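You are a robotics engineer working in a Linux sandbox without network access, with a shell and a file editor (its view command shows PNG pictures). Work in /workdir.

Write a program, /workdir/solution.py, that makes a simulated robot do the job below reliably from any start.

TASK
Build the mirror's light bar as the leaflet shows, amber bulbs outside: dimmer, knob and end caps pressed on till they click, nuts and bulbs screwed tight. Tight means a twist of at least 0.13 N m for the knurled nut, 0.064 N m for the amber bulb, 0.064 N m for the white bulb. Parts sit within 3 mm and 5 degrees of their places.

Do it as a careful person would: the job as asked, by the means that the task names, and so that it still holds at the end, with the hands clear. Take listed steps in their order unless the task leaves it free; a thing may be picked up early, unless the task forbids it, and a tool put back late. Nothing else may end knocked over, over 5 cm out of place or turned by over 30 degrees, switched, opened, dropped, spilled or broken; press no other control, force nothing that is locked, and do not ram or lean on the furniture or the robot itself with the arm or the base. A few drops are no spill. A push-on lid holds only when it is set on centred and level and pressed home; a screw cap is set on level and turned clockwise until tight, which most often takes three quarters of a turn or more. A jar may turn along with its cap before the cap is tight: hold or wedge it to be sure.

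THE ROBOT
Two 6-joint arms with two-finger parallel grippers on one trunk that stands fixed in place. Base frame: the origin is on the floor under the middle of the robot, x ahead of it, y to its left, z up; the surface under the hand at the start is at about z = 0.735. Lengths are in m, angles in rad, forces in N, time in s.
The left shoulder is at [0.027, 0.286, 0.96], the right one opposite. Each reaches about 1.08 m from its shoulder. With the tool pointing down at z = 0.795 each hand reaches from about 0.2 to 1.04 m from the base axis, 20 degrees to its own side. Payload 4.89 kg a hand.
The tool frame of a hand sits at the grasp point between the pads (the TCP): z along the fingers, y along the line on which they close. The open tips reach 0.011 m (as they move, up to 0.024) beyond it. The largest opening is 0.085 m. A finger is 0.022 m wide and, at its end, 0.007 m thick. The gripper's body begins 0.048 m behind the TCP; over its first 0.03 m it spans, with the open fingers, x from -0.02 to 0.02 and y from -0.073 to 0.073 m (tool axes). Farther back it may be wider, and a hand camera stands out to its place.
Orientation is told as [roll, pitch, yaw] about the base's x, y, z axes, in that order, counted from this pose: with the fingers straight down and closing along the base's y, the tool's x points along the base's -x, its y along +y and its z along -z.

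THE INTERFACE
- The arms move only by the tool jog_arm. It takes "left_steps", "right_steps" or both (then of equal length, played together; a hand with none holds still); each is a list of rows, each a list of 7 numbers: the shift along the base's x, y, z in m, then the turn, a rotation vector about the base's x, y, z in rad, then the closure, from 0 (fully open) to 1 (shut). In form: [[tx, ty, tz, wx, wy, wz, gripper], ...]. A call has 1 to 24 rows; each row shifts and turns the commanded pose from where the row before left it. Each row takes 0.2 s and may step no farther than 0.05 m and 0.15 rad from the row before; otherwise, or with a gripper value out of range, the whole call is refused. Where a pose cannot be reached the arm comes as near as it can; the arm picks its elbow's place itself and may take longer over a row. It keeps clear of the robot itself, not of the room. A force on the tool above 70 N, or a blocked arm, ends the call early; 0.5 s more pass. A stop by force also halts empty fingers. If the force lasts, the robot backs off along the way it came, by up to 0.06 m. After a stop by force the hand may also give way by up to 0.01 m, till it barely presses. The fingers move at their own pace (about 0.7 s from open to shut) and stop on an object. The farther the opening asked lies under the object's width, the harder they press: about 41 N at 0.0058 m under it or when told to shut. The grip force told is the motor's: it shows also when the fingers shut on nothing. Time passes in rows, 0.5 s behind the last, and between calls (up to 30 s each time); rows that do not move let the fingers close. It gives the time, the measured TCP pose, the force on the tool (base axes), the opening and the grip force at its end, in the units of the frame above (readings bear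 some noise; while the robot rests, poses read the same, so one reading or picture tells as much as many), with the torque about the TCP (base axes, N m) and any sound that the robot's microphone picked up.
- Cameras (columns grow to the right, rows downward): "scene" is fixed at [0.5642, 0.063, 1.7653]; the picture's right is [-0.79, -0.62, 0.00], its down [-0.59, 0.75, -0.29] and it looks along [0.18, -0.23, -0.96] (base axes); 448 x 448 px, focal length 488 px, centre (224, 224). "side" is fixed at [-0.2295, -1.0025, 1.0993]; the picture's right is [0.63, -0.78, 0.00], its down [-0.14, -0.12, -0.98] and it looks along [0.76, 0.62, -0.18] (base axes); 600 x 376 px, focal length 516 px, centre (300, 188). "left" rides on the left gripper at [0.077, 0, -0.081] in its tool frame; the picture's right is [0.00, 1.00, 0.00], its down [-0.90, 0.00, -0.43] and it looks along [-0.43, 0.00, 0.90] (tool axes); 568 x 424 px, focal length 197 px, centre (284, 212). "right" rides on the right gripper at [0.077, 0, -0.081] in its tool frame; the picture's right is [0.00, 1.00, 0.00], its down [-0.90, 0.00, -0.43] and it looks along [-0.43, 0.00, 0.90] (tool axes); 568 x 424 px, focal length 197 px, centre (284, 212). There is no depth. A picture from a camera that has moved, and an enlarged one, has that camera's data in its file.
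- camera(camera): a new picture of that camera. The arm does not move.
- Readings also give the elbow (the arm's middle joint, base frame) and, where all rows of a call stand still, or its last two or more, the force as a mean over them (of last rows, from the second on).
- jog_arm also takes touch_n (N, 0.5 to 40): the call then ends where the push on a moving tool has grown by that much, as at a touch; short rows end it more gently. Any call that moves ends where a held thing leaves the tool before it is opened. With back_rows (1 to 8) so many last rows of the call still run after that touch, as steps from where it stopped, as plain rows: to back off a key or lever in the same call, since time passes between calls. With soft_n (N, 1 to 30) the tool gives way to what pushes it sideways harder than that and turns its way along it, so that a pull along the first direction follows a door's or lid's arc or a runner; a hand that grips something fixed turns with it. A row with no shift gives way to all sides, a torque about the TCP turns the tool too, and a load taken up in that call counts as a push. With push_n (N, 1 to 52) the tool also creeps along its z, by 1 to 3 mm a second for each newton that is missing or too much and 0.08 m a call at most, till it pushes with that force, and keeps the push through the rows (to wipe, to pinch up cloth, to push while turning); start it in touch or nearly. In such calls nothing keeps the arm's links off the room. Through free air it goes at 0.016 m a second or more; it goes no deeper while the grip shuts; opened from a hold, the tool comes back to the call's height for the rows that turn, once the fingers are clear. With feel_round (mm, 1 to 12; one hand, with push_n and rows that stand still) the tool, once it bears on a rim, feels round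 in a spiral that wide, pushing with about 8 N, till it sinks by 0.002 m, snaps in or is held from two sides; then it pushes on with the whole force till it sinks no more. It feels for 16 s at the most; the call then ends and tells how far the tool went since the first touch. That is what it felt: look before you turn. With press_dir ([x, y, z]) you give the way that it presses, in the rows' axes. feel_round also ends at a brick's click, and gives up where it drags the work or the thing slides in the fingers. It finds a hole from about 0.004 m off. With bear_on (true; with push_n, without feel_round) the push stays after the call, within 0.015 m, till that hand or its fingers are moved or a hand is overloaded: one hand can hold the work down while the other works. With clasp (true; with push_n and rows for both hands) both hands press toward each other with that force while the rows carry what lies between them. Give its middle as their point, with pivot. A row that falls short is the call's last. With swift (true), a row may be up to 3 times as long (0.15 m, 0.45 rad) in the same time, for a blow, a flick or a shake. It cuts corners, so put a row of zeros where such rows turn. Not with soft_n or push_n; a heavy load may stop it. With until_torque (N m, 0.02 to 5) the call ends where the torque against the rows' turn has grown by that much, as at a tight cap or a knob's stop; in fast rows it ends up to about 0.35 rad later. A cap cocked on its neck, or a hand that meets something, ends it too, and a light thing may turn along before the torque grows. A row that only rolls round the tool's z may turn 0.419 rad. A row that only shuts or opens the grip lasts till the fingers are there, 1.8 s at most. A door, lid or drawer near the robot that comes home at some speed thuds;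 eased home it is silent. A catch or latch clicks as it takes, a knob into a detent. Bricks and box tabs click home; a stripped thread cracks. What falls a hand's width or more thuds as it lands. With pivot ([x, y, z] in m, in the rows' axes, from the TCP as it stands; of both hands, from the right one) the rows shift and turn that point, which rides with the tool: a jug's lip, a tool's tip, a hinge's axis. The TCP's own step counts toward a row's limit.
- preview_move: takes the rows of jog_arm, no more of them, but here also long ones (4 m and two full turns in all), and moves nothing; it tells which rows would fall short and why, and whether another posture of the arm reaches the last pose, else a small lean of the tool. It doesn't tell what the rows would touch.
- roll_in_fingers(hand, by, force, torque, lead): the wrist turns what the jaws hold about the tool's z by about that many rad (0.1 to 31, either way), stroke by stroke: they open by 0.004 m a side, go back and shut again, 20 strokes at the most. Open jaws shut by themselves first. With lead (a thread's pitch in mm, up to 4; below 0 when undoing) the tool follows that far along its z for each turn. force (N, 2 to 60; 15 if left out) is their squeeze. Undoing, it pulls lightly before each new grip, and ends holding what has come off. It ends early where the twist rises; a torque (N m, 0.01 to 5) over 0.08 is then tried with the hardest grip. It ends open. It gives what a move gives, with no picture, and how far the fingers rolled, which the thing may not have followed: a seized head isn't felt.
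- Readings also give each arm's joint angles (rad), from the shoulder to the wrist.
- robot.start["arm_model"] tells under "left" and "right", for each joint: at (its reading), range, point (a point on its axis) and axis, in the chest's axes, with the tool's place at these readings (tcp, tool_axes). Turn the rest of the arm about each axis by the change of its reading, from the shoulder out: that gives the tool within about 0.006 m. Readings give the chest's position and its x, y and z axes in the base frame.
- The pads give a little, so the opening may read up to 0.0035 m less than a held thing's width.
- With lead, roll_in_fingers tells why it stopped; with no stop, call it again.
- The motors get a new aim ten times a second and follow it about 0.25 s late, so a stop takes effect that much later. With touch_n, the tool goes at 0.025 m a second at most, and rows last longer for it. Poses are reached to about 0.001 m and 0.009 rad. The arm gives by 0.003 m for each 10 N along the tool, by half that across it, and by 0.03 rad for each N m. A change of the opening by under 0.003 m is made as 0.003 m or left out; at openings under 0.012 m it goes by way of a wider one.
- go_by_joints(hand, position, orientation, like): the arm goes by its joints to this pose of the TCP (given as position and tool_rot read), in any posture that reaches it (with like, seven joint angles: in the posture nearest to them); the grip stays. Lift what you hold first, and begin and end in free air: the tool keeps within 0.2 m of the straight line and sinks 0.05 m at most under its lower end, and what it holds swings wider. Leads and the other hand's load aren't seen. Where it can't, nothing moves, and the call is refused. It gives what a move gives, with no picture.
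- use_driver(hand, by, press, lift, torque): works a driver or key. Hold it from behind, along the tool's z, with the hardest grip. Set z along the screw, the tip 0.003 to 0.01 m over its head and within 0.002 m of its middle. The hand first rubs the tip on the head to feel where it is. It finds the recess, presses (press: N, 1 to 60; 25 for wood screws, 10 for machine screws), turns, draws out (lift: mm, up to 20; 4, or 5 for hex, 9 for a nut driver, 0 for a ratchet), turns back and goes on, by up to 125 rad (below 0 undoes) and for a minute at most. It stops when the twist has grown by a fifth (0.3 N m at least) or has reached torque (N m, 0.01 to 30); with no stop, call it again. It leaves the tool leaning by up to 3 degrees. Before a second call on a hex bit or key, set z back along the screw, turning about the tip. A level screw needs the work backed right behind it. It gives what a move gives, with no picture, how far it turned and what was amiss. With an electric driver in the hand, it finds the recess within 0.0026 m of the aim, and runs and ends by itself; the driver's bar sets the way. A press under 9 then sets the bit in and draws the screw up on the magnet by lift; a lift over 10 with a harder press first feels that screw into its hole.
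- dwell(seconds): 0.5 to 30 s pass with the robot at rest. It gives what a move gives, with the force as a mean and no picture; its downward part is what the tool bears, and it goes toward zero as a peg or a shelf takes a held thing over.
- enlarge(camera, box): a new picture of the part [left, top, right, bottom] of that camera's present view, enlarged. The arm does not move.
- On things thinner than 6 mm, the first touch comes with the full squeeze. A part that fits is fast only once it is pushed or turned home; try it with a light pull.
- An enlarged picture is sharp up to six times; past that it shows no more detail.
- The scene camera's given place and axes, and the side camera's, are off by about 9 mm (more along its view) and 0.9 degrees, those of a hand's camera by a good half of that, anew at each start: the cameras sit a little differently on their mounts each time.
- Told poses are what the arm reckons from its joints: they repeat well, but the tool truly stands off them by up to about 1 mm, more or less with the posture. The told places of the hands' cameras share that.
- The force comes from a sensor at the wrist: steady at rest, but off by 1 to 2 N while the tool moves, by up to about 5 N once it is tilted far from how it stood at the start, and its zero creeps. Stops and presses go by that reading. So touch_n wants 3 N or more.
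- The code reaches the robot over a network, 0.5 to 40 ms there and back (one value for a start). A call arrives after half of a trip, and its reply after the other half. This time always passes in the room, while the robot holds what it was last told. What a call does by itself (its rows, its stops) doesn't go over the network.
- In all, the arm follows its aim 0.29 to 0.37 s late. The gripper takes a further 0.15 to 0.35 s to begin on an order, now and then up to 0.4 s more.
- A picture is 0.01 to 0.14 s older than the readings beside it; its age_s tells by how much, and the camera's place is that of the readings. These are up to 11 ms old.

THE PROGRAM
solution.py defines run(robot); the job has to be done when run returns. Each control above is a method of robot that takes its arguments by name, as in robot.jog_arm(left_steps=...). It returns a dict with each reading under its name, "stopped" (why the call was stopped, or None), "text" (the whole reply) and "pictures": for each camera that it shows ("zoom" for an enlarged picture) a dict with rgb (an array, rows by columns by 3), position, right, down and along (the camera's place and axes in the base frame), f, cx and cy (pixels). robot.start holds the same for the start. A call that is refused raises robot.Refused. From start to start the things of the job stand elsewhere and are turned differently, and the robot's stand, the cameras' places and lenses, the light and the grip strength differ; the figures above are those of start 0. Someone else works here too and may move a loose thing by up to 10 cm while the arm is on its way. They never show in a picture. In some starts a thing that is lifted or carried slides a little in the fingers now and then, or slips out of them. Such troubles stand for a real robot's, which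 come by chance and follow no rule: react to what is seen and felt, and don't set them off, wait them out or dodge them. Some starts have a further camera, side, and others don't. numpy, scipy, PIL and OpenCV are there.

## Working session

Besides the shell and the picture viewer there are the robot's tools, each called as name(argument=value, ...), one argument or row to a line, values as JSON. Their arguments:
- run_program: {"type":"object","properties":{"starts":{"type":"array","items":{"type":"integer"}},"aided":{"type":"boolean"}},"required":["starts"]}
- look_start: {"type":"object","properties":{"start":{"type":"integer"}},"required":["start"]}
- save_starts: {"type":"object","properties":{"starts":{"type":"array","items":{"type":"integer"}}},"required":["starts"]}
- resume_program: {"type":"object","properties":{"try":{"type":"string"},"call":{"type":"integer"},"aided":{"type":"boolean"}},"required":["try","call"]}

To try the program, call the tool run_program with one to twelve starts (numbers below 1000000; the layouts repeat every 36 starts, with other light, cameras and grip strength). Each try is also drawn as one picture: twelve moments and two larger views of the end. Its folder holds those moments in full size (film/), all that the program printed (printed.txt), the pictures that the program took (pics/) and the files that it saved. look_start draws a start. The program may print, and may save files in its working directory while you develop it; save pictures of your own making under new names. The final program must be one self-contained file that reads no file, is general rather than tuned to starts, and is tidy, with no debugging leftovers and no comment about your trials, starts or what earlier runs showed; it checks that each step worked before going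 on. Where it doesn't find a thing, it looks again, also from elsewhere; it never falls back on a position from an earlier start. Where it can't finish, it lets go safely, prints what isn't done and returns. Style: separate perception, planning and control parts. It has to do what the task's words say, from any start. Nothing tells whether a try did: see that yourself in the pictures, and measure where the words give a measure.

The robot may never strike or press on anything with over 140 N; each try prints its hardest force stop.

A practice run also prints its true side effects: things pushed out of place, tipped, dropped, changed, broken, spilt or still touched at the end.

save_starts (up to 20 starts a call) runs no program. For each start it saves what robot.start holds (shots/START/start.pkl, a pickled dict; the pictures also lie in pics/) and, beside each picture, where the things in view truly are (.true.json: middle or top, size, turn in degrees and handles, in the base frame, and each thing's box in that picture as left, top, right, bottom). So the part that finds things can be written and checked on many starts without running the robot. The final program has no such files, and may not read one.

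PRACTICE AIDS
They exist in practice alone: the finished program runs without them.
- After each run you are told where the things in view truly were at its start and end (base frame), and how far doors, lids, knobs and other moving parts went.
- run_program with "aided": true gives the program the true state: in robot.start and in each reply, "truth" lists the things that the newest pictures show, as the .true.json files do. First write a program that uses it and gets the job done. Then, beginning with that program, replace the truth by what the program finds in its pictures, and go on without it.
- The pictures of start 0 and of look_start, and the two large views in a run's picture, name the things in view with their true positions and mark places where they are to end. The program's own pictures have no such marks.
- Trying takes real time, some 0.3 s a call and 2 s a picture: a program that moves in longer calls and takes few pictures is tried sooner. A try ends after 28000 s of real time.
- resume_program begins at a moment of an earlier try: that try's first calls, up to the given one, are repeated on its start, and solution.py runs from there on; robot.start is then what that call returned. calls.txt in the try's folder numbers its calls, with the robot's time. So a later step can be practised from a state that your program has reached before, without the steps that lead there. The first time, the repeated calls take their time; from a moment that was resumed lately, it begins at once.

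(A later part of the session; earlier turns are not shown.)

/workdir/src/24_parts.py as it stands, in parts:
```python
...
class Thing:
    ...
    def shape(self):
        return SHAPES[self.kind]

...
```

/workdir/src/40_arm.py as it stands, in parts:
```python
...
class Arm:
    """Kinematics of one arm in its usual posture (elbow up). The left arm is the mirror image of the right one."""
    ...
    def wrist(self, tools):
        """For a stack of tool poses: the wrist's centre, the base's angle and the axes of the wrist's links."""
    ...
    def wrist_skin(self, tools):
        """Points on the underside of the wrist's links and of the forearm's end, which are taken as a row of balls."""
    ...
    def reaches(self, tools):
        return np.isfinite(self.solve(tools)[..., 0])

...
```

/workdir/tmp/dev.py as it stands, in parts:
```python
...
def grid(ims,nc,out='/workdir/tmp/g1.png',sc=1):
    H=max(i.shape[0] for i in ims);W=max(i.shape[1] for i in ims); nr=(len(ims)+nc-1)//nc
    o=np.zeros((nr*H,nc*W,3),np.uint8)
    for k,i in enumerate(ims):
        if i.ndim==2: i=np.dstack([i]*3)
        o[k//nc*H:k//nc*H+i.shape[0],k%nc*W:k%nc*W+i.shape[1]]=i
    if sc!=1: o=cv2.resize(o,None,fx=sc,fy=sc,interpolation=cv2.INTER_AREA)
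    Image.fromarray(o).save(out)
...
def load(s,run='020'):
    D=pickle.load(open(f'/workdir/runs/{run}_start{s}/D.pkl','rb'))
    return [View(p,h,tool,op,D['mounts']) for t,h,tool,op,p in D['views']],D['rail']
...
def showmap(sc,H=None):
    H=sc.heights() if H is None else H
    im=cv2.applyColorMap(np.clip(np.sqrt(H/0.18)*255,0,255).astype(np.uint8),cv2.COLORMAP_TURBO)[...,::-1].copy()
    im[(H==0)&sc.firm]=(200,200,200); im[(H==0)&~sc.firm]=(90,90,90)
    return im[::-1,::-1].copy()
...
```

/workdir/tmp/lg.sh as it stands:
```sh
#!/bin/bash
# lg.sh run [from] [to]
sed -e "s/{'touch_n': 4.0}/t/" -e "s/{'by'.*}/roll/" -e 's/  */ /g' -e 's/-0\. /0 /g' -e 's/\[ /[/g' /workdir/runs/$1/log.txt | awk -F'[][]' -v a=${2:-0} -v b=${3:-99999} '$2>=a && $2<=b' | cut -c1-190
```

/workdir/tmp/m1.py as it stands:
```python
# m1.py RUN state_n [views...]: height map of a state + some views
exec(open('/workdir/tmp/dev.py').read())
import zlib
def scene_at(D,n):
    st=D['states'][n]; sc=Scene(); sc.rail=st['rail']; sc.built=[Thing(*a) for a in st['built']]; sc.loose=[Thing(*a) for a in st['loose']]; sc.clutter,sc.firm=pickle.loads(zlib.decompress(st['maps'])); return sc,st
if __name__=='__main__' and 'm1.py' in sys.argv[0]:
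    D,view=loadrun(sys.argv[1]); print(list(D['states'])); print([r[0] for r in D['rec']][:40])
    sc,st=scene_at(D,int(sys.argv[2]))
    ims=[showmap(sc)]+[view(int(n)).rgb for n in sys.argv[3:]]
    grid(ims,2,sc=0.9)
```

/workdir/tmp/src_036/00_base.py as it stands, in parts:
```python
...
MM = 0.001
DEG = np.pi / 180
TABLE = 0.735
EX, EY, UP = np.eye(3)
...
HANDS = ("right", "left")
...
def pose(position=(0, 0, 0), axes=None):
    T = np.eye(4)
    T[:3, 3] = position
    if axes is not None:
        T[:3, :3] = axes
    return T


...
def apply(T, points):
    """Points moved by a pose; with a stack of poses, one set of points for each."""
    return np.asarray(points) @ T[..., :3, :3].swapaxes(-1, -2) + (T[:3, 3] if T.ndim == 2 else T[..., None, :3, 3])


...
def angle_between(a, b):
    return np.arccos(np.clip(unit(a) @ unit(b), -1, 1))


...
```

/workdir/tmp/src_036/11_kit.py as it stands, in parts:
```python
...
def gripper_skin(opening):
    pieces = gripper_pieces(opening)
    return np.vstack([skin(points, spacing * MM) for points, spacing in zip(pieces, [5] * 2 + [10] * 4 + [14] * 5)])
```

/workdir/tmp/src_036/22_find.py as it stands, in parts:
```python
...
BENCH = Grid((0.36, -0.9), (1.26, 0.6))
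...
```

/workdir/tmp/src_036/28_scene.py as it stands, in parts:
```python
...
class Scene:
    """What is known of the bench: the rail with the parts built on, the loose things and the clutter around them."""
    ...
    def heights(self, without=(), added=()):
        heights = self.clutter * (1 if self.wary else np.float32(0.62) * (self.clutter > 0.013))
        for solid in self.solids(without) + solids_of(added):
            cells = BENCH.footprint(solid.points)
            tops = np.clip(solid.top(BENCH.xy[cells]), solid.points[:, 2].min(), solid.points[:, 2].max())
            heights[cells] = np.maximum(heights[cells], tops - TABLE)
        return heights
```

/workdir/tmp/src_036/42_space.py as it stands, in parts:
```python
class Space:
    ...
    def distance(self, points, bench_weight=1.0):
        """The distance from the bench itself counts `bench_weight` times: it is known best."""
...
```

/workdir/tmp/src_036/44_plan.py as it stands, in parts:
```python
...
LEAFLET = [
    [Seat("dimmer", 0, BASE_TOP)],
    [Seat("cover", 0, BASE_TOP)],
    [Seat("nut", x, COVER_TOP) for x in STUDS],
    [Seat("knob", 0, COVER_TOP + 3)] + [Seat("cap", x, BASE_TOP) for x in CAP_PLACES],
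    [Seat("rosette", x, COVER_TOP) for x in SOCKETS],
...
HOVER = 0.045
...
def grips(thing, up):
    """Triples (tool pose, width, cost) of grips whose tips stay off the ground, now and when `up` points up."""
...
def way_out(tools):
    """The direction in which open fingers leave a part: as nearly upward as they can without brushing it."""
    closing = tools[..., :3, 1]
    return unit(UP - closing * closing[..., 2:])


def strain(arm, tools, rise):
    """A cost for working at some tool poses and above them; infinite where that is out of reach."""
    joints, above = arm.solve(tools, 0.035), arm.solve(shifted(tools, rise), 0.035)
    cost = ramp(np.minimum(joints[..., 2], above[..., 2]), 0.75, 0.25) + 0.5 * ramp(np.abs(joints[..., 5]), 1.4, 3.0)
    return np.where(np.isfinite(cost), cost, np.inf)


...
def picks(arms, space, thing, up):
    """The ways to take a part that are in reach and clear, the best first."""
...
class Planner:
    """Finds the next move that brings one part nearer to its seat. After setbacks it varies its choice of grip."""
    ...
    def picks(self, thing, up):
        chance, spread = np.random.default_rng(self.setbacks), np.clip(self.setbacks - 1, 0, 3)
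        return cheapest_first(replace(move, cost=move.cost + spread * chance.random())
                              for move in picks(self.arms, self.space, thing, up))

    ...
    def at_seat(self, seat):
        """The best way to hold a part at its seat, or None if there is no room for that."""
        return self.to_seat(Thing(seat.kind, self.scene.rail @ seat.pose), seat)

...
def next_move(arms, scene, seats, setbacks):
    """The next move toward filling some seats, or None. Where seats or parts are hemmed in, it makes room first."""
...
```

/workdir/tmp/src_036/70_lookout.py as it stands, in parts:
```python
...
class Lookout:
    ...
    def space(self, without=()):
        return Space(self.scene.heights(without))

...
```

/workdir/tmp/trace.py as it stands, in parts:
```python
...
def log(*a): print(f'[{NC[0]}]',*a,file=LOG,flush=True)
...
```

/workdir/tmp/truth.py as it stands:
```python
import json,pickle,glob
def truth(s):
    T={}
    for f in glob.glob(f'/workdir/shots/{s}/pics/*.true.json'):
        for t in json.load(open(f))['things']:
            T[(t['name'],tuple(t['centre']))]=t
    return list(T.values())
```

View /workdir/tmp/g1.png

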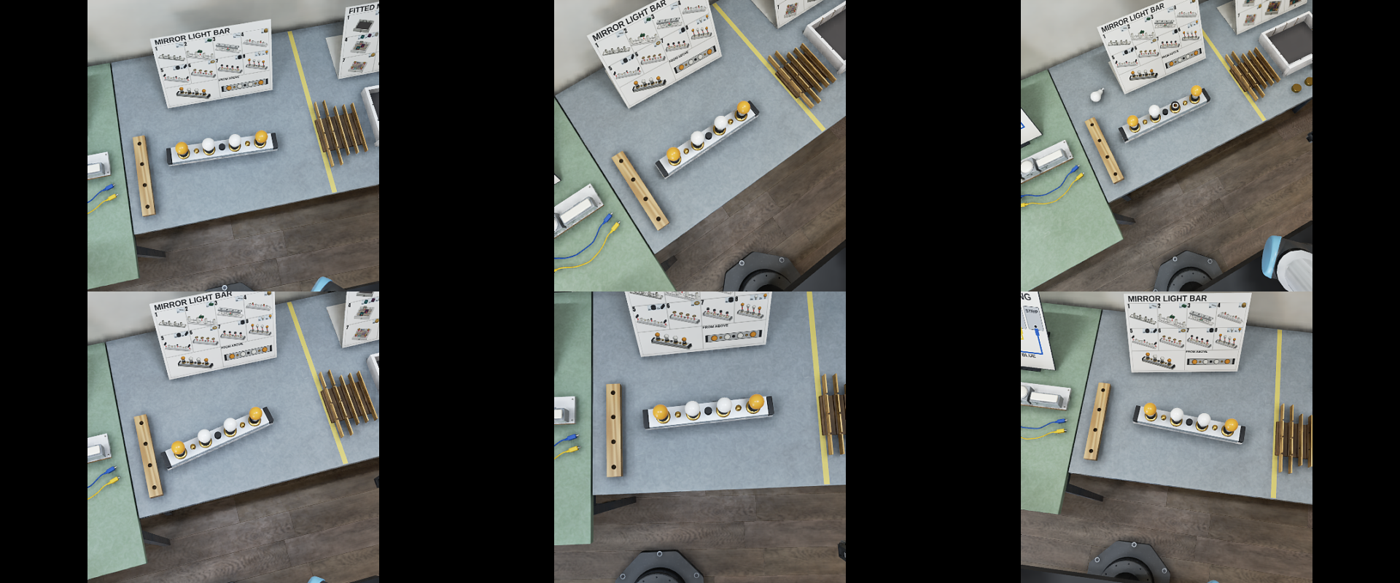

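```bash
cd /workdir && cat tmp/p5.py; tmp/lg.sh 042_start89 510 580 | cut -c1-150; tmp/lg.sh 042_start89 617 630 | cut -c1-150; cat > tmp/e13.py <<'E'
exec(open('/workdir/tmp/dev.py').read())
import zlib
run=sys.argv[1]; D=pickle.load(open(f'runs/{run}/D.pkl','rb')); ks=sorted(D['states']); print(ks[-9:])
S=D['states'][int(sys.argv[2])]
sc=Scene(); sc.rail=S['rail']; sc.built=[Thing(*a) for a in S['built']]; sc.loose=[Thing(*a) for a in S['loose']]; sc.clutter,sc.firm=pickle.loads(zlib.decompress(S['maps']))
st=pickle.load(open(f'shots/{int(run.split("start")[1])%36}/start.pkl','rb')); arms={h:Arm(st,h) for h in HANDS}
print([(t.kind,t.pose[:3,3].round(3),t.pose[:3,2].round(2)) for t in sc.loose])
seats=[s for st_ in LEAFLET for s in st_ if (s.kind,s.x) in S['open']]
grid([showmap(sc)],1)
def show(m): print(m and (m.thing.kind,m.hand,round(m.cost,1),round(angle_between((m.thing.pose@m.grasp)[:3,2],-UP)/DEG),m.opening,m.seat,m.goal[:3,3]))
t=time.time(); show(next_move(arms,sc,seats,0)); print(time.time()-t)
th=sc.loose[-1]
for wary in (True,False):
    sc.wary=wary; P=Planner(arms,sc,th); print(wary,'picks',len(P.picks(th,th.pose[2,:3])),'at_seat',bool(P.at_seat(seats[0])))
    op=list(grips(th,th.pose[2,:3])); T=np.array([o[0] for o in op]); 
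    for h,a in arms.items():
        ok=np.isfinite(strain(a,T,HOVER*way_out(T))); print(h,len(T),'reach',a.reaches(T).sum(),'strain ok',ok.sum())
        if ok.any(): print((P.space.distance(a.wrist_skin(T[ok]),5).min(1)*1000).round(0),(P.space.distance(apply(T[ok],gripper_skin(0.058)),5).min(1)*1000).round(0))
E
python3 tmp/e13.py 042_start67 500
```

```text
# p5.py RUN state: replay planning from a saved state to the end
exec(open('/workdir/tmp/m1.py').read()); exec(open('/workdir/tmp/p4.py').read().split("if 'p4.py'")[0].split('\n',1)[1])
def replay(run,n,steps=7,dbg=True):
    D=pickle.load(open(f'/workdir/runs/{run}/D.pkl','rb')); n=n if n in D['states'] else min(k for k in D['states'] if k>=max(n,1)); sc,st=scene_at(D,n)
    s=int(run.split('start')[1]); z=pickle.load(open(f'/workdir/shots/{s%36}/start.pkl','rb')); arms={h:Arm(z,h) for h in HANDS}; out=[]; T0=time.time()
    for step in LEAFLET[:steps]:
        seats=[x for x in step if (x.kind,x.x) in st['open']]
        for k in range(14):
            if not seats: break
            m=next_move(arms,sc,seats,0)
            if m is None:
                out.append(f'FAIL{[x.kind for x in seats]}')
                if dbg: debug(arms,sc,seats)
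                break
            th=m.thing; tp=th.pose@m.grasp; tq=m.goal@inverse(m.askew)@m.grasp
            tl=lambda T:f'{angle_between(T[:3,2],-UP)/DEG:.0f}'
            if m.cost>3 or not m.seat: out.append(th.kind[:3]+f':{m.hand[0].upper()}{m.cost:.1f}'+(f'({tl(tp)},{tl(tq)})' if tl(tp)+tl(tq)!='00' else '')+('n' if m.opening-m.width<0.01 else '')+('' if sc.wary else '!')+('skew' if np.linalg.norm(turn_vector(m.askew))>0.01 else '')+('' if m.seat else f'pull{gap(m.goal,th.pose):.2f}' if m.pulled else '>'))
            if m.seat: seats.remove(m.seat); sc.loose.remove(th); sc.built.append(Thing(th.kind,m.seat.pose))
            else: th.pose=shifted(m.goal,-0.01*m.pulled*unit((m.goal-th.pose)[:3,3]))
    return f'{run} {n} {time.time()-T0:.0f}s '+' '.join(out)
if 'p5.py' in sys.argv[0]: print(replay(sys.argv[1],*map(int,sys.argv[2:])))
[510] opening -0.1 force 26.1
[511] r roll z 121.7 F [0.5 0.5 1.1] op 0.0644 fingers rolled=16.214 strokes=7
[512] r roll z 121.8 F [1.2 0.3 1.2] op 0.0644 fingers rolled=0.506 strokes=1
[513] r roll z 122.0 F [0.7 0.3 0.3] op 0.0644 fingers rolled=0.506 strokes=1
[514] r roll z 122.0 F [0.7 0.2 0.7] op 0.0644 fingers rolled=0.506 strokes=1
[515] r roll z 122.2 F [0.8 0.4 0.8] op 0.0644 fingers rolled=0.506 strokes=1
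[516] r roll z 123.3 F [0.6 0.2 0.6] op 0.0644 the twist at the wrist rose to the torque asked for fingers rolled=0.157 strokes=2
[519] rail True [-0.3 -0.2 0.1] -0.22 sup 0.62 n 134 [0.29 0.17]
[519] seated? [1.6 0.5 2.4 0. 0 0. ] 0.97
[519] MOVE 1082s amber bulb right at [0.705, 0.088] tilt 18,18 cost 2.4 -> [0.636, -0.26]
[523] part amber bulb [-0.3 -0.2 0. 0. 0. -0.5] merit 0.58 sup 0.99
[525] r t z 33.6 F [1. -0.4 0.5] op 0.0851 
[525] feel err [-0.9 -0.3 0.8 0. 0. 0 ]
[525] grip err [-0.9 -0.3 0.8 0. 0. 0 ]
[526] SETBACK the amber bulb is not between the fingers
[552] rail True [1.5 0. 0.5] -0.14 sup 0.85 n 1316 [0.09 0.09]
[570] rail True [-0.4 -0.2 0.6] 0.09 sup 0.86 n 3471 [0.04 0.05]
[570] seated? [-0.3 0.2 0.1 0. 0.1 0 ] 0.07
[570] SURVEY 1133s [0.785, -0.2675] 94.1 1 1 rac:0.83 amb:0.58
[570] MOVE 1143s amber bulb right at [0.702, 0.083] tilt 18,18 cost 2.5 -> [0.642, -0.091]
[572] part amber bulb [-0.1 -0.4 0.1 0 0 0.1] merit 0.54 sup 0.99
[574] r t z 32.8 F [1. -0.2 0.5] op 0.0851 
[574] feel err [0.3 0 -0.1 0 0.1 0. ]
[574] grip err [0.3 0 -0.1 0 0.1 0. ]
[575] SETBACK the amber bulb is not between the fingers
[617] rail True [-0.2 -0.4 0.8] -0.02 sup 0.86 n 3588 [0.04 0.06]
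[617] seated? [-0.1 0.2 0.2 0 0 0. ] 0.07
[617] SURVEY 1195s [0.785, -0.2675] 94.1 1 1 rac:0.89 amb:0.61
[617] MOVE 1198s amber bulb right at [0.703, 0.083] tilt 30,52 cost 3.1 -> the amber bulb at +142 mm
[621] part amber bulb [-0.1 0.1 0.1 0 0 -0.5] merit 0.56 sup 1.00
[623] r t z 38.5 F [0.2 -0.1 -0.2] op 0.0583 
[623] feel err [0.4 -0.3 0.4 0.2 0.1 0 ]
[623] grip err [0.4 -0.3 0.4 0.2 0.1 0 ]
[624] opening -1.2 force 19.4
[628] held amber bulb fit [0.5 0.2 0.3 0. -0.8 0.8] sup 0.89 n 156 spread [0.3 0.1 0.1 0.3 0.8 2.3]
[628] rail True [1. 0.3 -0.5] 0.29 sup 0.93 n 127 [0.58 0.25]
[630] held amber bulb fit [0.1 0. 0 0. -0.1 0.1] sup 0.81 n 144 spread [0.3 0.1 0.1 0.3 0.8 2.4]
[401, 436, 468, 500, 540, 580, 619, 658, 698]
[('rack', array([0.795, 0.037, 0.736]), array([0., 0., 1.])), ('white bulb', array([ 1.033, -0.029,  0.757]), array([-0.54,  0.8 ,  0.28]))]
None
8.153738737106323
True picks 0 at_seat True
right 536 reach 0 strain ok 0
left 536 reach 16 strain ok 10
[-1. -1. -1. -1. -1. -1. -1. -1. -1. -1.] [ 12.  12.  -1.  -1.  -1.  -1. -26. -26. -26. -26.]
False picks 0 at_seat True
right 536 reach 0 strain ok 0
left 536 reach 16 strain ok 10
[-1. -1. -1. -1. -1. -1. -1. -1. -1. -1.] [ 12.  12.  -1.  -1.  -1.  -1. -26. -26. -26. -26.]
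```

View /workdir/tmp/g1.png

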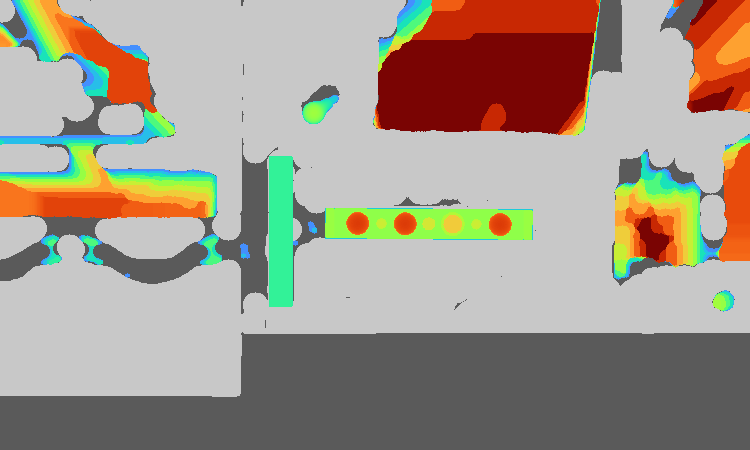

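```bash
cd /workdir && cat >> tmp/e13.py <<'E'
a=arms['left']; ok=np.isfinite(strain(a,T,HOVER*way_out(T))); H=sc.heights([th]); ij=np.argwhere(H>0); Pts=np.c_[BENCH.xy[H>0],TABLE+H[H>0]]
for t in T[ok][:3]:
    c,_,ac,link=a.wrist(t); w=lambda p:a.base+a.mirror*p
    print('tilt',angle_between(t[:3,2],-UP)/DEG)
    for aa,b in ((0,0),(.5,0),(1,0),(1,.5),(1,1)):
        m=w(c-aa*a.link*link-b*a.offset*ac); d=np.linalg.norm(Pts-m,axis=1); print(aa,b,m-TABLE*UP,d.min().round(3),Pts[d.argmin()]-TABLE*UP)
E
python3 tmp/e13.py 042_start67 500 | tail -18; grep "MOVE.*bulb" runs/031_start31/log.txt | cut -c1-130
cat > tmp/e14.py <<'E'
exec(open('/workdir/tmp/dev.py').read())
rows=[]
for d in sorted(glob.glob('runs/02[4-9]*_start*')+glob.glob('runs/0[3-9]*_start*')):
    try: D=pickle.load(open(d+'/D.pkl','rb')); rec=D['rec']; L=open(d+'/log.txt').read().split('\n'); St=D['states']
    except Exception: continue
    s=int(d.split('start')[1]); st=pickle.load(open(f'shots/{s%36}/start.pkl','rb')); arms={h:Arm(st,h) for h in HANDS}
    xy=None; gripped=False
    for l in L:
        m=re.search(r'MOVE .* at \[(.*?), (.*?)\].*-> (.*)',l)
        if m: xy=np.array([float(m[1]),float(m[2])]); gripped=False
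        if 'grip err' in l: gripped=True
        m=re.match(r"\[(\d+)\]\s+([lr]) \{'touch_n': 4.0\} z (\S+)",l)
        if not m: continue
        n=int(m[1]); h='left' if m[2]=='l' else 'right'
        r=[r for r in rec if r[0]<n and r[1]==h]
        if not r: continue
        T=r[-1][2].copy(); T[2,3]=TABLE+float(m[3])*MM
        if T[2,2]<-0.9: continue
        if not gripped and xy is not None: T[:2,3]=xy
        a=arms[h]; S=St[max(k for k in St if k<=n)]
        if S['rail'] is None: continue
        th=[Thing(x[0],x[1]) for x in S['loose']]+[Thing('rail',S['rail'])]+[Thing(k,S['rail']@p) for k,p in S['built']]
        c,_,ac,link=a.wrist(T); ab=[(0,0),(.5,0)]+[(1,b) for b in np.linspace(0,1,5)]
        M=np.array([a.base+a.mirror*(c-aa*a.link*link-b*a.offset*ac) for aa,b in ab])
        best=min(((np.linalg.norm(apply(t.pose,t.shape.skin)[:,None]-M,axis=2),t) for t in th),key=lambda p:p[0].min())
        i,k=np.unravel_index(best[0].argmin(),best[0].shape)
        rows.append((best[0].min(),ab[k],best[1].kind,(apply(best[1].pose,best[1].shape.skin)[i]-M[k]).round(3),d[5:],n,h,'LEANT' if 'leant' in l else ''))
for r in sorted(rows,key=lambda r:r[0])[:14]: print(*[round(x,3) if isinstance(x,float) else x for x in r])
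E
python3 tmp/e14.py
```

```text
tilt 47.73980473009235
0 0 [0.8633 0.0611 0.1969] 0.171 [0.864  0.058  0.0256]
0.5 0 [0.8304 0.0701 0.1603] 0.135 [0.83   0.058  0.0256]
1 0 [0.7976 0.0791 0.1237] 0.1 [0.798  0.058  0.0256]
1 0.5 [0.8153 0.1437 0.1237] 0.072 [0.826  0.188  0.0684]
1 1 [0.833  0.2083 0.1237] 0.054 [0.832  0.208  0.0696]
tilt 47.73980473009235
0 0 [0.8633 0.0611 0.1969] 0.171 [0.864  0.058  0.0256]
0.5 0 [0.8304 0.0701 0.1603] 0.135 [0.83   0.058  0.0256]
1 0 [0.7976 0.0791 0.1237] 0.1 [0.798  0.058  0.0256]
1 0.5 [0.8153 0.1437 0.1237] 0.072 [0.826  0.188  0.0684]
1 1 [0.833  0.2083 0.1237] 0.054 [0.832  0.208  0.0696]
tilt 55.085032820740764
0 0 [0.8519 0.0843 0.1714] 0.146 [0.852  0.188  0.0684]
0.5 0 [0.8232 0.0914 0.1311] 0.111 [0.824  0.06   0.0251]
1 0 [0.7945 0.0986 0.0908] 0.076 [0.794  0.06   0.0251]
1 0.5 [0.8107 0.1636 0.0908] 0.036 [0.826  0.188  0.0684]
1 1 [0.8269 0.2286 0.0908] 0.021 [0.826  0.228  0.0696]
[388] MOVE 811s amber bulb right at [0.754, 0.09] tilt 22,67 cost 5.3 -> the amber bulb at +142 mm
[420] MOVE 914s white bulb right at [0.675, 0.037] tilt 0,0 cost 0.0 -> the white bulb at +48 mm
[490] MOVE 1095s white bulb right at [0.806, -0.215] tilt 0,1 cost 0.0 -> the white bulb at +48 mm
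[502] MOVE 1122s amber bulb right at [0.786, -0.009] tilt 37,38 cost 3.2 -> the amber bulb at -142 mm
[530] MOVE 1221s white bulb left at [1.031, -0.025] tilt 48,48 cost 4.9 -> [0.696, -0.096]
[544] MOVE 1236s white bulb left at [0.692, -0.098] tilt 25,50 cost 1.1 -> the white bulb at -48 mm
[547] MOVE 1240s white bulb right at [0.692, -0.095] tilt 37,39 cost 1.2 -> the white bulb at -48 mm
0.06 (1, np.float64(0.25)) white bulb [-0.025  0.014 -0.053] 036_start56 201 left LEANT
0.064 (1, np.float64(0.75)) rail [ 0.004  0.008 -0.063] 036_start54 157 right 
0.064 (1, np.float64(0.5)) white bulb [ 0.003 -0.009 -0.064] 034_start49 527 right 
0.065 (1, np.float64(1.0)) rail [ 0.01  -0.015 -0.062] 025_start5 239 right 
0.067 (1, np.float64(1.0)) rail [ 0.015 -0.017 -0.063] 026_start5 239 right 
0.067 (1, np.float64(0.5)) rail [ 0.035 -0.001 -0.057] 034_start49 163 right 
0.067 (1, np.float64(0.75)) white bulb [ 0.04  -0.039 -0.038] 031_start30 539 left 
0.068 (1, np.float64(1.0)) white bulb [-0.002  0.039 -0.055] 027_start19 437 left 
0.07 (1, np.float64(0.0)) amber bulb [ 0.002 -0.059 -0.038] 026_start10 567 left 
0.072 (1, np.float64(1.0)) white bulb [ 0.013  0.004 -0.071] 026_start5 425 left 
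0.075 (1, np.float64(0.0)) rail [ 0.002  0.01  -0.074] 036_start55 166 right 
0.075 (1, np.float64(0.25)) rail [-0.004  0.002 -0.075] 031_start30 169 left 
0.079 (1, np.float64(0.5)) rail [ 0.04  -0.03  -0.061] 042_start63 184 left 
0.079 (1, np.float64(0.5)) rail [ 0.04  -0.028 -0.062] 031_start27 226 left 
```

```bash
cd /workdir && ls && wc -l src/* && cat src/00_base.py src/40_arm.py src/42_space.py
```

```text
__pycache__
build.sh
dev.sh
pics
runs
shots
solution.py
src
start0
tmp
    95 src/00_base.py
   150 src/10_shapes.py
    99 src/11_kit.py
   230 src/20_view.py
   113 src/22_find.py
   383 src/24_parts.py
    46 src/26_calibrate.py
   104 src/28_scene.py
    91 src/40_arm.py
    95 src/42_space.py
   417 src/44_plan.py
   163 src/60_hand.py
   158 src/70_lookout.py
   187 src/80_fitter.py
    71 src/90_main.py
  2402 total
"""Build the mirror's light bar with two arms.

The file has four parts: the kit's geometry, perception, planning and control; the job's steps come last.
Lengths are in metres, angles in radians, poses are 4 x 4 matrices in the robot's base frame.
"""
import copy
import itertools
import re
from collections import Counter
from contextlib import contextmanager
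from dataclasses import dataclass, field, replace
from functools import cached_property, lru_cache

import cv2
import numpy as np
from scipy.ndimage import binary_fill_holes, grey_opening
from scipy.optimize import least_squares
from scipy.spatial import ConvexHull
from scipy.spatial.transform import Rotation

MM = 0.001
DEG = np.pi / 180
TABLE = 0.735
EX, EY, UP = np.eye(3)
DOWN = np.diag([-1.0, 1.0, -1.0])
YAWS = np.arange(24) * 15 * DEG
HANDS = ("right", "left")


class Setback(Exception):
    """A step did not work, but may be tried again."""


def unit(v):
    v = np.asarray(v, float)
    return v / np.maximum(np.linalg.norm(v, axis=-1, keepdims=True), 1e-12)


def turn(vector):
    return Rotation.from_rotvec(vector).as_matrix()


def turn_vector(matrix):
    return Rotation.from_matrix(matrix[:3, :3]).as_rotvec()


def pose(position=(0, 0, 0), axes=None):
    T = np.eye(4)
    T[:3, 3] = position
    if axes is not None:
        T[:3, :3] = axes
    return T


def nudge(x):
    """The pose of a shift x[:3] and a turn x[3:6]."""
    return pose(x[:3], turn(x[3:6]))


def inverse(T):
    return pose(-T[:3, :3].T @ T[:3, 3], T[:3, :3].T)


def apply(T, points):
    """Points moved by a pose; with a stack of poses, one set of points for each."""
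    return np.asarray(points) @ T[..., :3, :3].swapaxes(-1, -2) + (T[:3, 3] if T.ndim == 2 else T[..., None, :3, 3])


def shifted(T, shift):
    """A pose, or a stack of poses, moved without turning."""
    T = np.array(T)
    T[..., :3, 3] += shift
    return T


def slid(T, x):
    """A pose shifted by x[:3] and turned about the vertical by x[3]."""
    return pose(T[:3, 3] + x[:3], turn(UP * x[3]) @ T[:3, :3])


def heading(vector):
    return np.arctan2(vector[1], vector[0])


def angle_between(a, b):
    return np.arccos(np.clip(unit(a) @ unit(b), -1, 1))


def gap(A, B):
    """Distance between the origins of two poses."""
    return np.linalg.norm(A[:3, 3] - B[:3, 3])


def ramp(value, low, high):
    return np.clip((value - low) / (high - low), 0, 1)


# ======================================================================================================================
# PLANNING
# ======================================================================================================================

def tool_axes(yaw, tilt=0.0):
    """The tool's axes when it points down, turned by yaw, then tilted about its closing line (camera up: positive)."""
    return turn(UP * yaw) @ DOWN @ turn(EY * tilt)


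class Arm:
    """Kinematics of one arm in its usual posture (elbow up). The left arm is the mirror image of the right one."""

    def __init__(self, start, hand):
        model = start["arm_model"][hand]
        self.mirror = np.array([1.0, 1.0 if hand == "right" else -1.0, 1.0])
        base, shoulder, _, elbow, wrist, bend, flange = np.array(model["point"])
        across, tcp = unit(model["axis"][1]), np.array(model["tcp"])
        self.base = base + start["chest position"]
        self.upper = np.linalg.norm(np.cross(elbow - shoulder, across))
        self.fore = np.linalg.norm(np.cross(wrist - elbow, across))
        self.offset = abs((bend - base) @ across)
        self.link = abs((flange - bend) @ unit(model["axis"][5]))
        self.tool = abs((tcp - bend) @ unit(model["tool_axes"][2]))
        self.limits = np.delete(np.array(model["range"]), 2, 0) + np.array([[0.15, -0.1]] * 5 + [[0.08, -0.08]])
        self.limits[4] = 0.4, np.pi - 0.4

    def wrist(self, tools):
        """For a stack of tool poses: the wrist's centre, the base's angle and the axes of the wrist's links."""
        z = tools[..., :3, 2] * self.mirror
        centre = (tools[..., :3, 3] - self.base) * self.mirror - self.tool * z
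        swing = np.arctan2(centre[..., 1], centre[..., 0]) - np.arcsin(
            np.minimum(self.offset / np.hypot(centre[..., 0], centre[..., 1]), 1))
        across = np.stack([-np.sin(swing), np.cos(swing), 0 * swing], -1)
        return centre, swing, across, unit(np.cross(z, across))

    def wrist_skin(self, tools):
        """Points on the underside of the wrist's links and of the forearm's end, which are taken as a row of balls."""
        centre, _, across, link = self.wrist(tools)
        around = unit(np.vstack([circle(1, 0, count=6), circle(1, -0.6, count=9), circle(1, -1.7, count=5), -UP]))
        balls = [(0, 0, 0.055), (0.5, 0, 0.06)] + [(1, b, 0.072) for b in np.linspace(0, 1, 5)]
        middles = [self.base + self.mirror * (centre - a * self.link * link - b * self.offset * across)
                   for a, b, _ in balls]
        return np.concatenate([middle[..., None, :] + ball[2] * around for middle, ball in zip(middles, balls)], -2)

    def solve(self, tools, spare=0.0):
        """Joint angles for a stack of tool poses; NaN where a joint would have less travel left than `spare`."""
        x, z = tools[..., :3, 0] * self.mirror, tools[..., :3, 2] * self.mirror
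        centre, swing, across, link = self.wrist(tools)
        with np.errstate(invalid="ignore"):
            ahead = np.cross(across, UP)
            wrist = centre - self.link * link
            out, high = np.sum(wrist * ahead, -1), wrist[..., 2]
            elbow = np.arccos((out ** 2 + high ** 2 - self.upper ** 2 - self.fore ** 2) / (2 * self.upper * self.fore))
            lift = np.arctan2(out, high) - np.arctan2(self.fore * np.sin(elbow), self.upper + self.fore * np.cos(elbow))
            dip = np.arctan2(-link[..., 2], np.sum(link * ahead, -1))
            spin = np.arctan2(-np.sum(x * np.cross(z, link), -1), -np.sum(x * link, -1))
            joints = np.stack([swing, lift, elbow, lift + elbow - dip, np.arccos(np.sum(z * across, -1)), spin], -1)
            inside = np.all((joints >= self.limits[:, 0] + spare) & (joints <= self.limits[:, 1] - spare), -1)
        return np.where(inside[..., None], joints, np.nan)

    def reaches(self, tools):
        return np.isfinite(self.solve(tools)[..., 0])

    def forward(self, joints):
        """The tool's pose at some joint angles."""
        swing, lift, elbow, wrist, bend, spin = joints
        ahead = np.array([np.cos(swing), np.sin(swing), 0])
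        across = np.cross(UP, ahead)
        at_elbow = self.upper * (np.sin(lift) * ahead + np.cos(lift) * UP)
        at_wrist = at_elbow + self.fore * (np.sin(lift + elbow) * ahead + np.cos(lift + elbow) * UP)
        dip = lift + elbow - wrist
        link = np.cos(dip) * ahead - np.sin(dip) * UP
        centre = at_wrist + self.offset * across + self.link * link
        z = np.cos(bend) * across + np.sin(bend) * np.cross(across, link)
        x = -np.cos(spin) * link - np.sin(spin) * np.cross(z, link)
        x, z = x * self.mirror, z * self.mirror
        return pose(self.base + self.mirror * centre + self.tool * z, np.c_[x, np.cross(z, x), z])

    def sweep(self, start, goal, pace=1.0):
        """Tool poses along the straight way in joint space, at most `pace` times a row's step apart."""
        count = 2
        while True:
            shares = np.linspace(0, 1, count + 1)[1:, None]
            tools = [self.forward(q) for q in np.vstack([start, start + shares * (goal - start)])]
            worst = max(max(gap(a, b) / 0.045, np.linalg.norm(turn_vector(b @ inverse(a))) / 0.14)
                        for a, b in zip(tools, tools[1:]))
            if worst <= pace:
                return tools[1:]
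            count = int(count * worst / pace) + 1


class Space:
    """How far any point is from the bench and from what stands on it, given a map of heights."""
    LEVELS = np.r_[np.arange(0, 48, 2), np.arange(48, 80, 4), np.arange(80, 140, 10), np.arange(140, 361, 20)] * MM

    def __init__(self, heights):
        self.heights = heights
        self.layers, layer = np.empty((len(self.LEVELS), *BENCH.shape), np.float16), 0.3
        for k, (level, rise) in enumerate(zip(self.LEVELS, np.diff(self.LEVELS, prepend=-0.002))):
            beside = distance_to(heights > max(level - rise / 2, 0))
            self.layers[k] = layer = np.minimum((beside - 0.5) * BENCH.cell, layer + rise, dtype=np.float32)

    def distance(self, points, bench_weight=1.0):
        """The distance from the bench itself counts `bench_weight` times: it is known best."""
        z = points[..., 2] - TABLE
        level = np.interp(z, self.LEVELS, np.arange(len(self.LEVELS)))
        below = np.minimum(level.astype(int), len(self.LEVELS) - 2)
        i, j = BENCH.index(points)
        low, high = self.layers[below, i, j].astype(float), self.layers[below + 1, i, j]
        return np.minimum(low + (level - below) * (high - low) + np.maximum(z - self.LEVELS[-1], 0), bench_weight * z)

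    def clearance(self, arm, tools, body, bench_weight=1.0):
        """For a stack of tool poses, the least distance of the wrist and of a body (points in the tool's frame)."""
        parts = np.array_split(tools, len(tools) // 200 + 1)
        return np.concatenate([self.distance(np.concatenate([apply(part, body), arm.wrist_skin(part)], 1),
                                             bench_weight).min(1) for part in parts])


def raised(arm, tool, height):
    """A tool pose lifted to a height, and drawn toward the arm's base as far as its reach needs."""
    inward = unit((arm.base - tool[:3, 3]) * (1, 1, 0))
    for drawn in np.arange(0, 0.3, 0.01):
        lifted = shifted(tool, UP * max(height - tool[2, 3], 0) + drawn * inward)
        if arm.reaches(lifted):
            return lifted
    return tool


def plan_route(arm, space, joints, goal, body):
    """Tool poses along the lowest clear way from some joint angles to a goal; a pose comes twice at each corner."""
    start, end = arm.forward(joints), arm.solve(goal)
    if np.isnan(end[0]):
        raise Setback("a place is out of reach")
    ends = space.clearance(arm, np.array([start, goal]), body)
    routes = []
    for height in min(start[2, 3], goal[2, 3]) + np.array([0, 0.03, 0.06, 0.09, 0.13, 0.18, 0.25, 0.33]):
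        corners = [arm.solve(raised(arm, tool, height)) for tool in (start, goal) if tool[2, 3] < height - 0.005]
        corners = [joints] + [q for q in corners if np.isfinite(q[0])] + [end]
        route = [tool for a, b in zip(corners, corners[1:]) for tool in arm.sweep(a, b) + [arm.forward(b)]]
        fine = np.array([tool for a, b in zip(corners, corners[1:]) for tool in arm.sweep(a, b, 0.3)])
        wanted = np.minimum.reduce([np.full(len(fine), 0.022)] + [
            near - 0.003 + 0.3 * np.linalg.norm(fine[:, :2, 3] - tool[:2, 3], axis=1)
            for near, tool in zip(ends, (start, goal))])
        routes.append(((space.clearance(arm, fine, body) - wanted).min(), route))
        if routes[-1][0] >= 0:
            return route
    spare, route = max(routes, key=lambda r: r[0])
    if spare < -0.015:
        raise Setback("no clear way leads there")
    return route


def viewpoint(arm, space, target, choices, distance):
    """The first clear tool pose in reach, with one of the given axes, whose camera has the target in free view."""
    line = np.array([-np.sin(0.27), 0, np.cos(0.27)])
    inward = unit((arm.base - target) * (1, 1, 0))
    tools = np.array([pose(target + share * distance * inward - axes @ (CAMERA_ON_TOOL[:3, 3] + distance * line), axes)
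                      for share in (0, 0.15, 0.3, 0.45, 0.6) for axes in choices])
    seen = np.array([apply(inverse(tool @ CAMERA_ON_TOOL), target) for tool in tools])
    across, down = seen[:, 0] / seen[:, 2], seen[:, 1] / seen[:, 2]
    tools = tools[arm.reaches(tools) & (np.abs(across) < 0.7) & (down > -0.65) & (down < 0.15)]
    tools = tools[space.clearance(arm, tools, gripper_skin(FULL_OPENING)) > 0.015] if len(tools) else tools
    return tools[0] if len(tools) else None


def vantage(arm, space, tool, body, screens, targets):
    """A clear pose near a tool pose, whose camera sees some points past the solids that ride on the tool; or None."""
    x, y, z = tool[:3, :3].T
    shifts = lattice((0, -25, -50, -75, 25), (0, -50, 50, -100, 100), (0, -35, -70, -110)) @ np.array([x, y, z])
    shifts = np.vstack([shifts + up * UP for up in (0, 0.025, 0.06)])
    tools = np.array([shifted(tool, shift) for shift in shifts])
    in_tool = (targets - tools[:, None, :3, 3]) @ tool[:3, :3]
    in_camera = apply(inverse(CAMERA_ON_TOOL), in_tool.reshape(-1, 3))
    across, down = (in_camera[:, :2] / np.maximum(in_camera[:, 2:], 1e-3)).T
    seen = (np.abs(across) < 0.88) & (down > -0.8) & (down < 0.48)
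    for solid in screens:
        seen &= solid.entry(CAMERA_ON_TOOL[:3, 3], in_tool.reshape(-1, 3), 0.003) > 1
    sight = unit(apply(tools, CAMERA_ON_TOOL[None, :3, 3]) - targets)
    along = targets + np.array([0.006, 0.012, 0.02, 0.03, 0.045, 0.065, 0.09])[:, None, None, None] * sight
    open_above = np.all(along[..., 2] > TABLE + space.heights[BENCH.index(along)], 0)
    seen = seen.reshape(len(tools), -1)
    costs = np.linalg.norm(shifts, axis=1) / 0.15 - 3 * seen.mean(1) - 2 * (seen & open_above).mean(1)
    usable = arm.reaches(tools) & (space.clearance(arm, tools, body) > 0.012)
    return tools[usable][costs[usable].argmin()] if usable.any() else None
```

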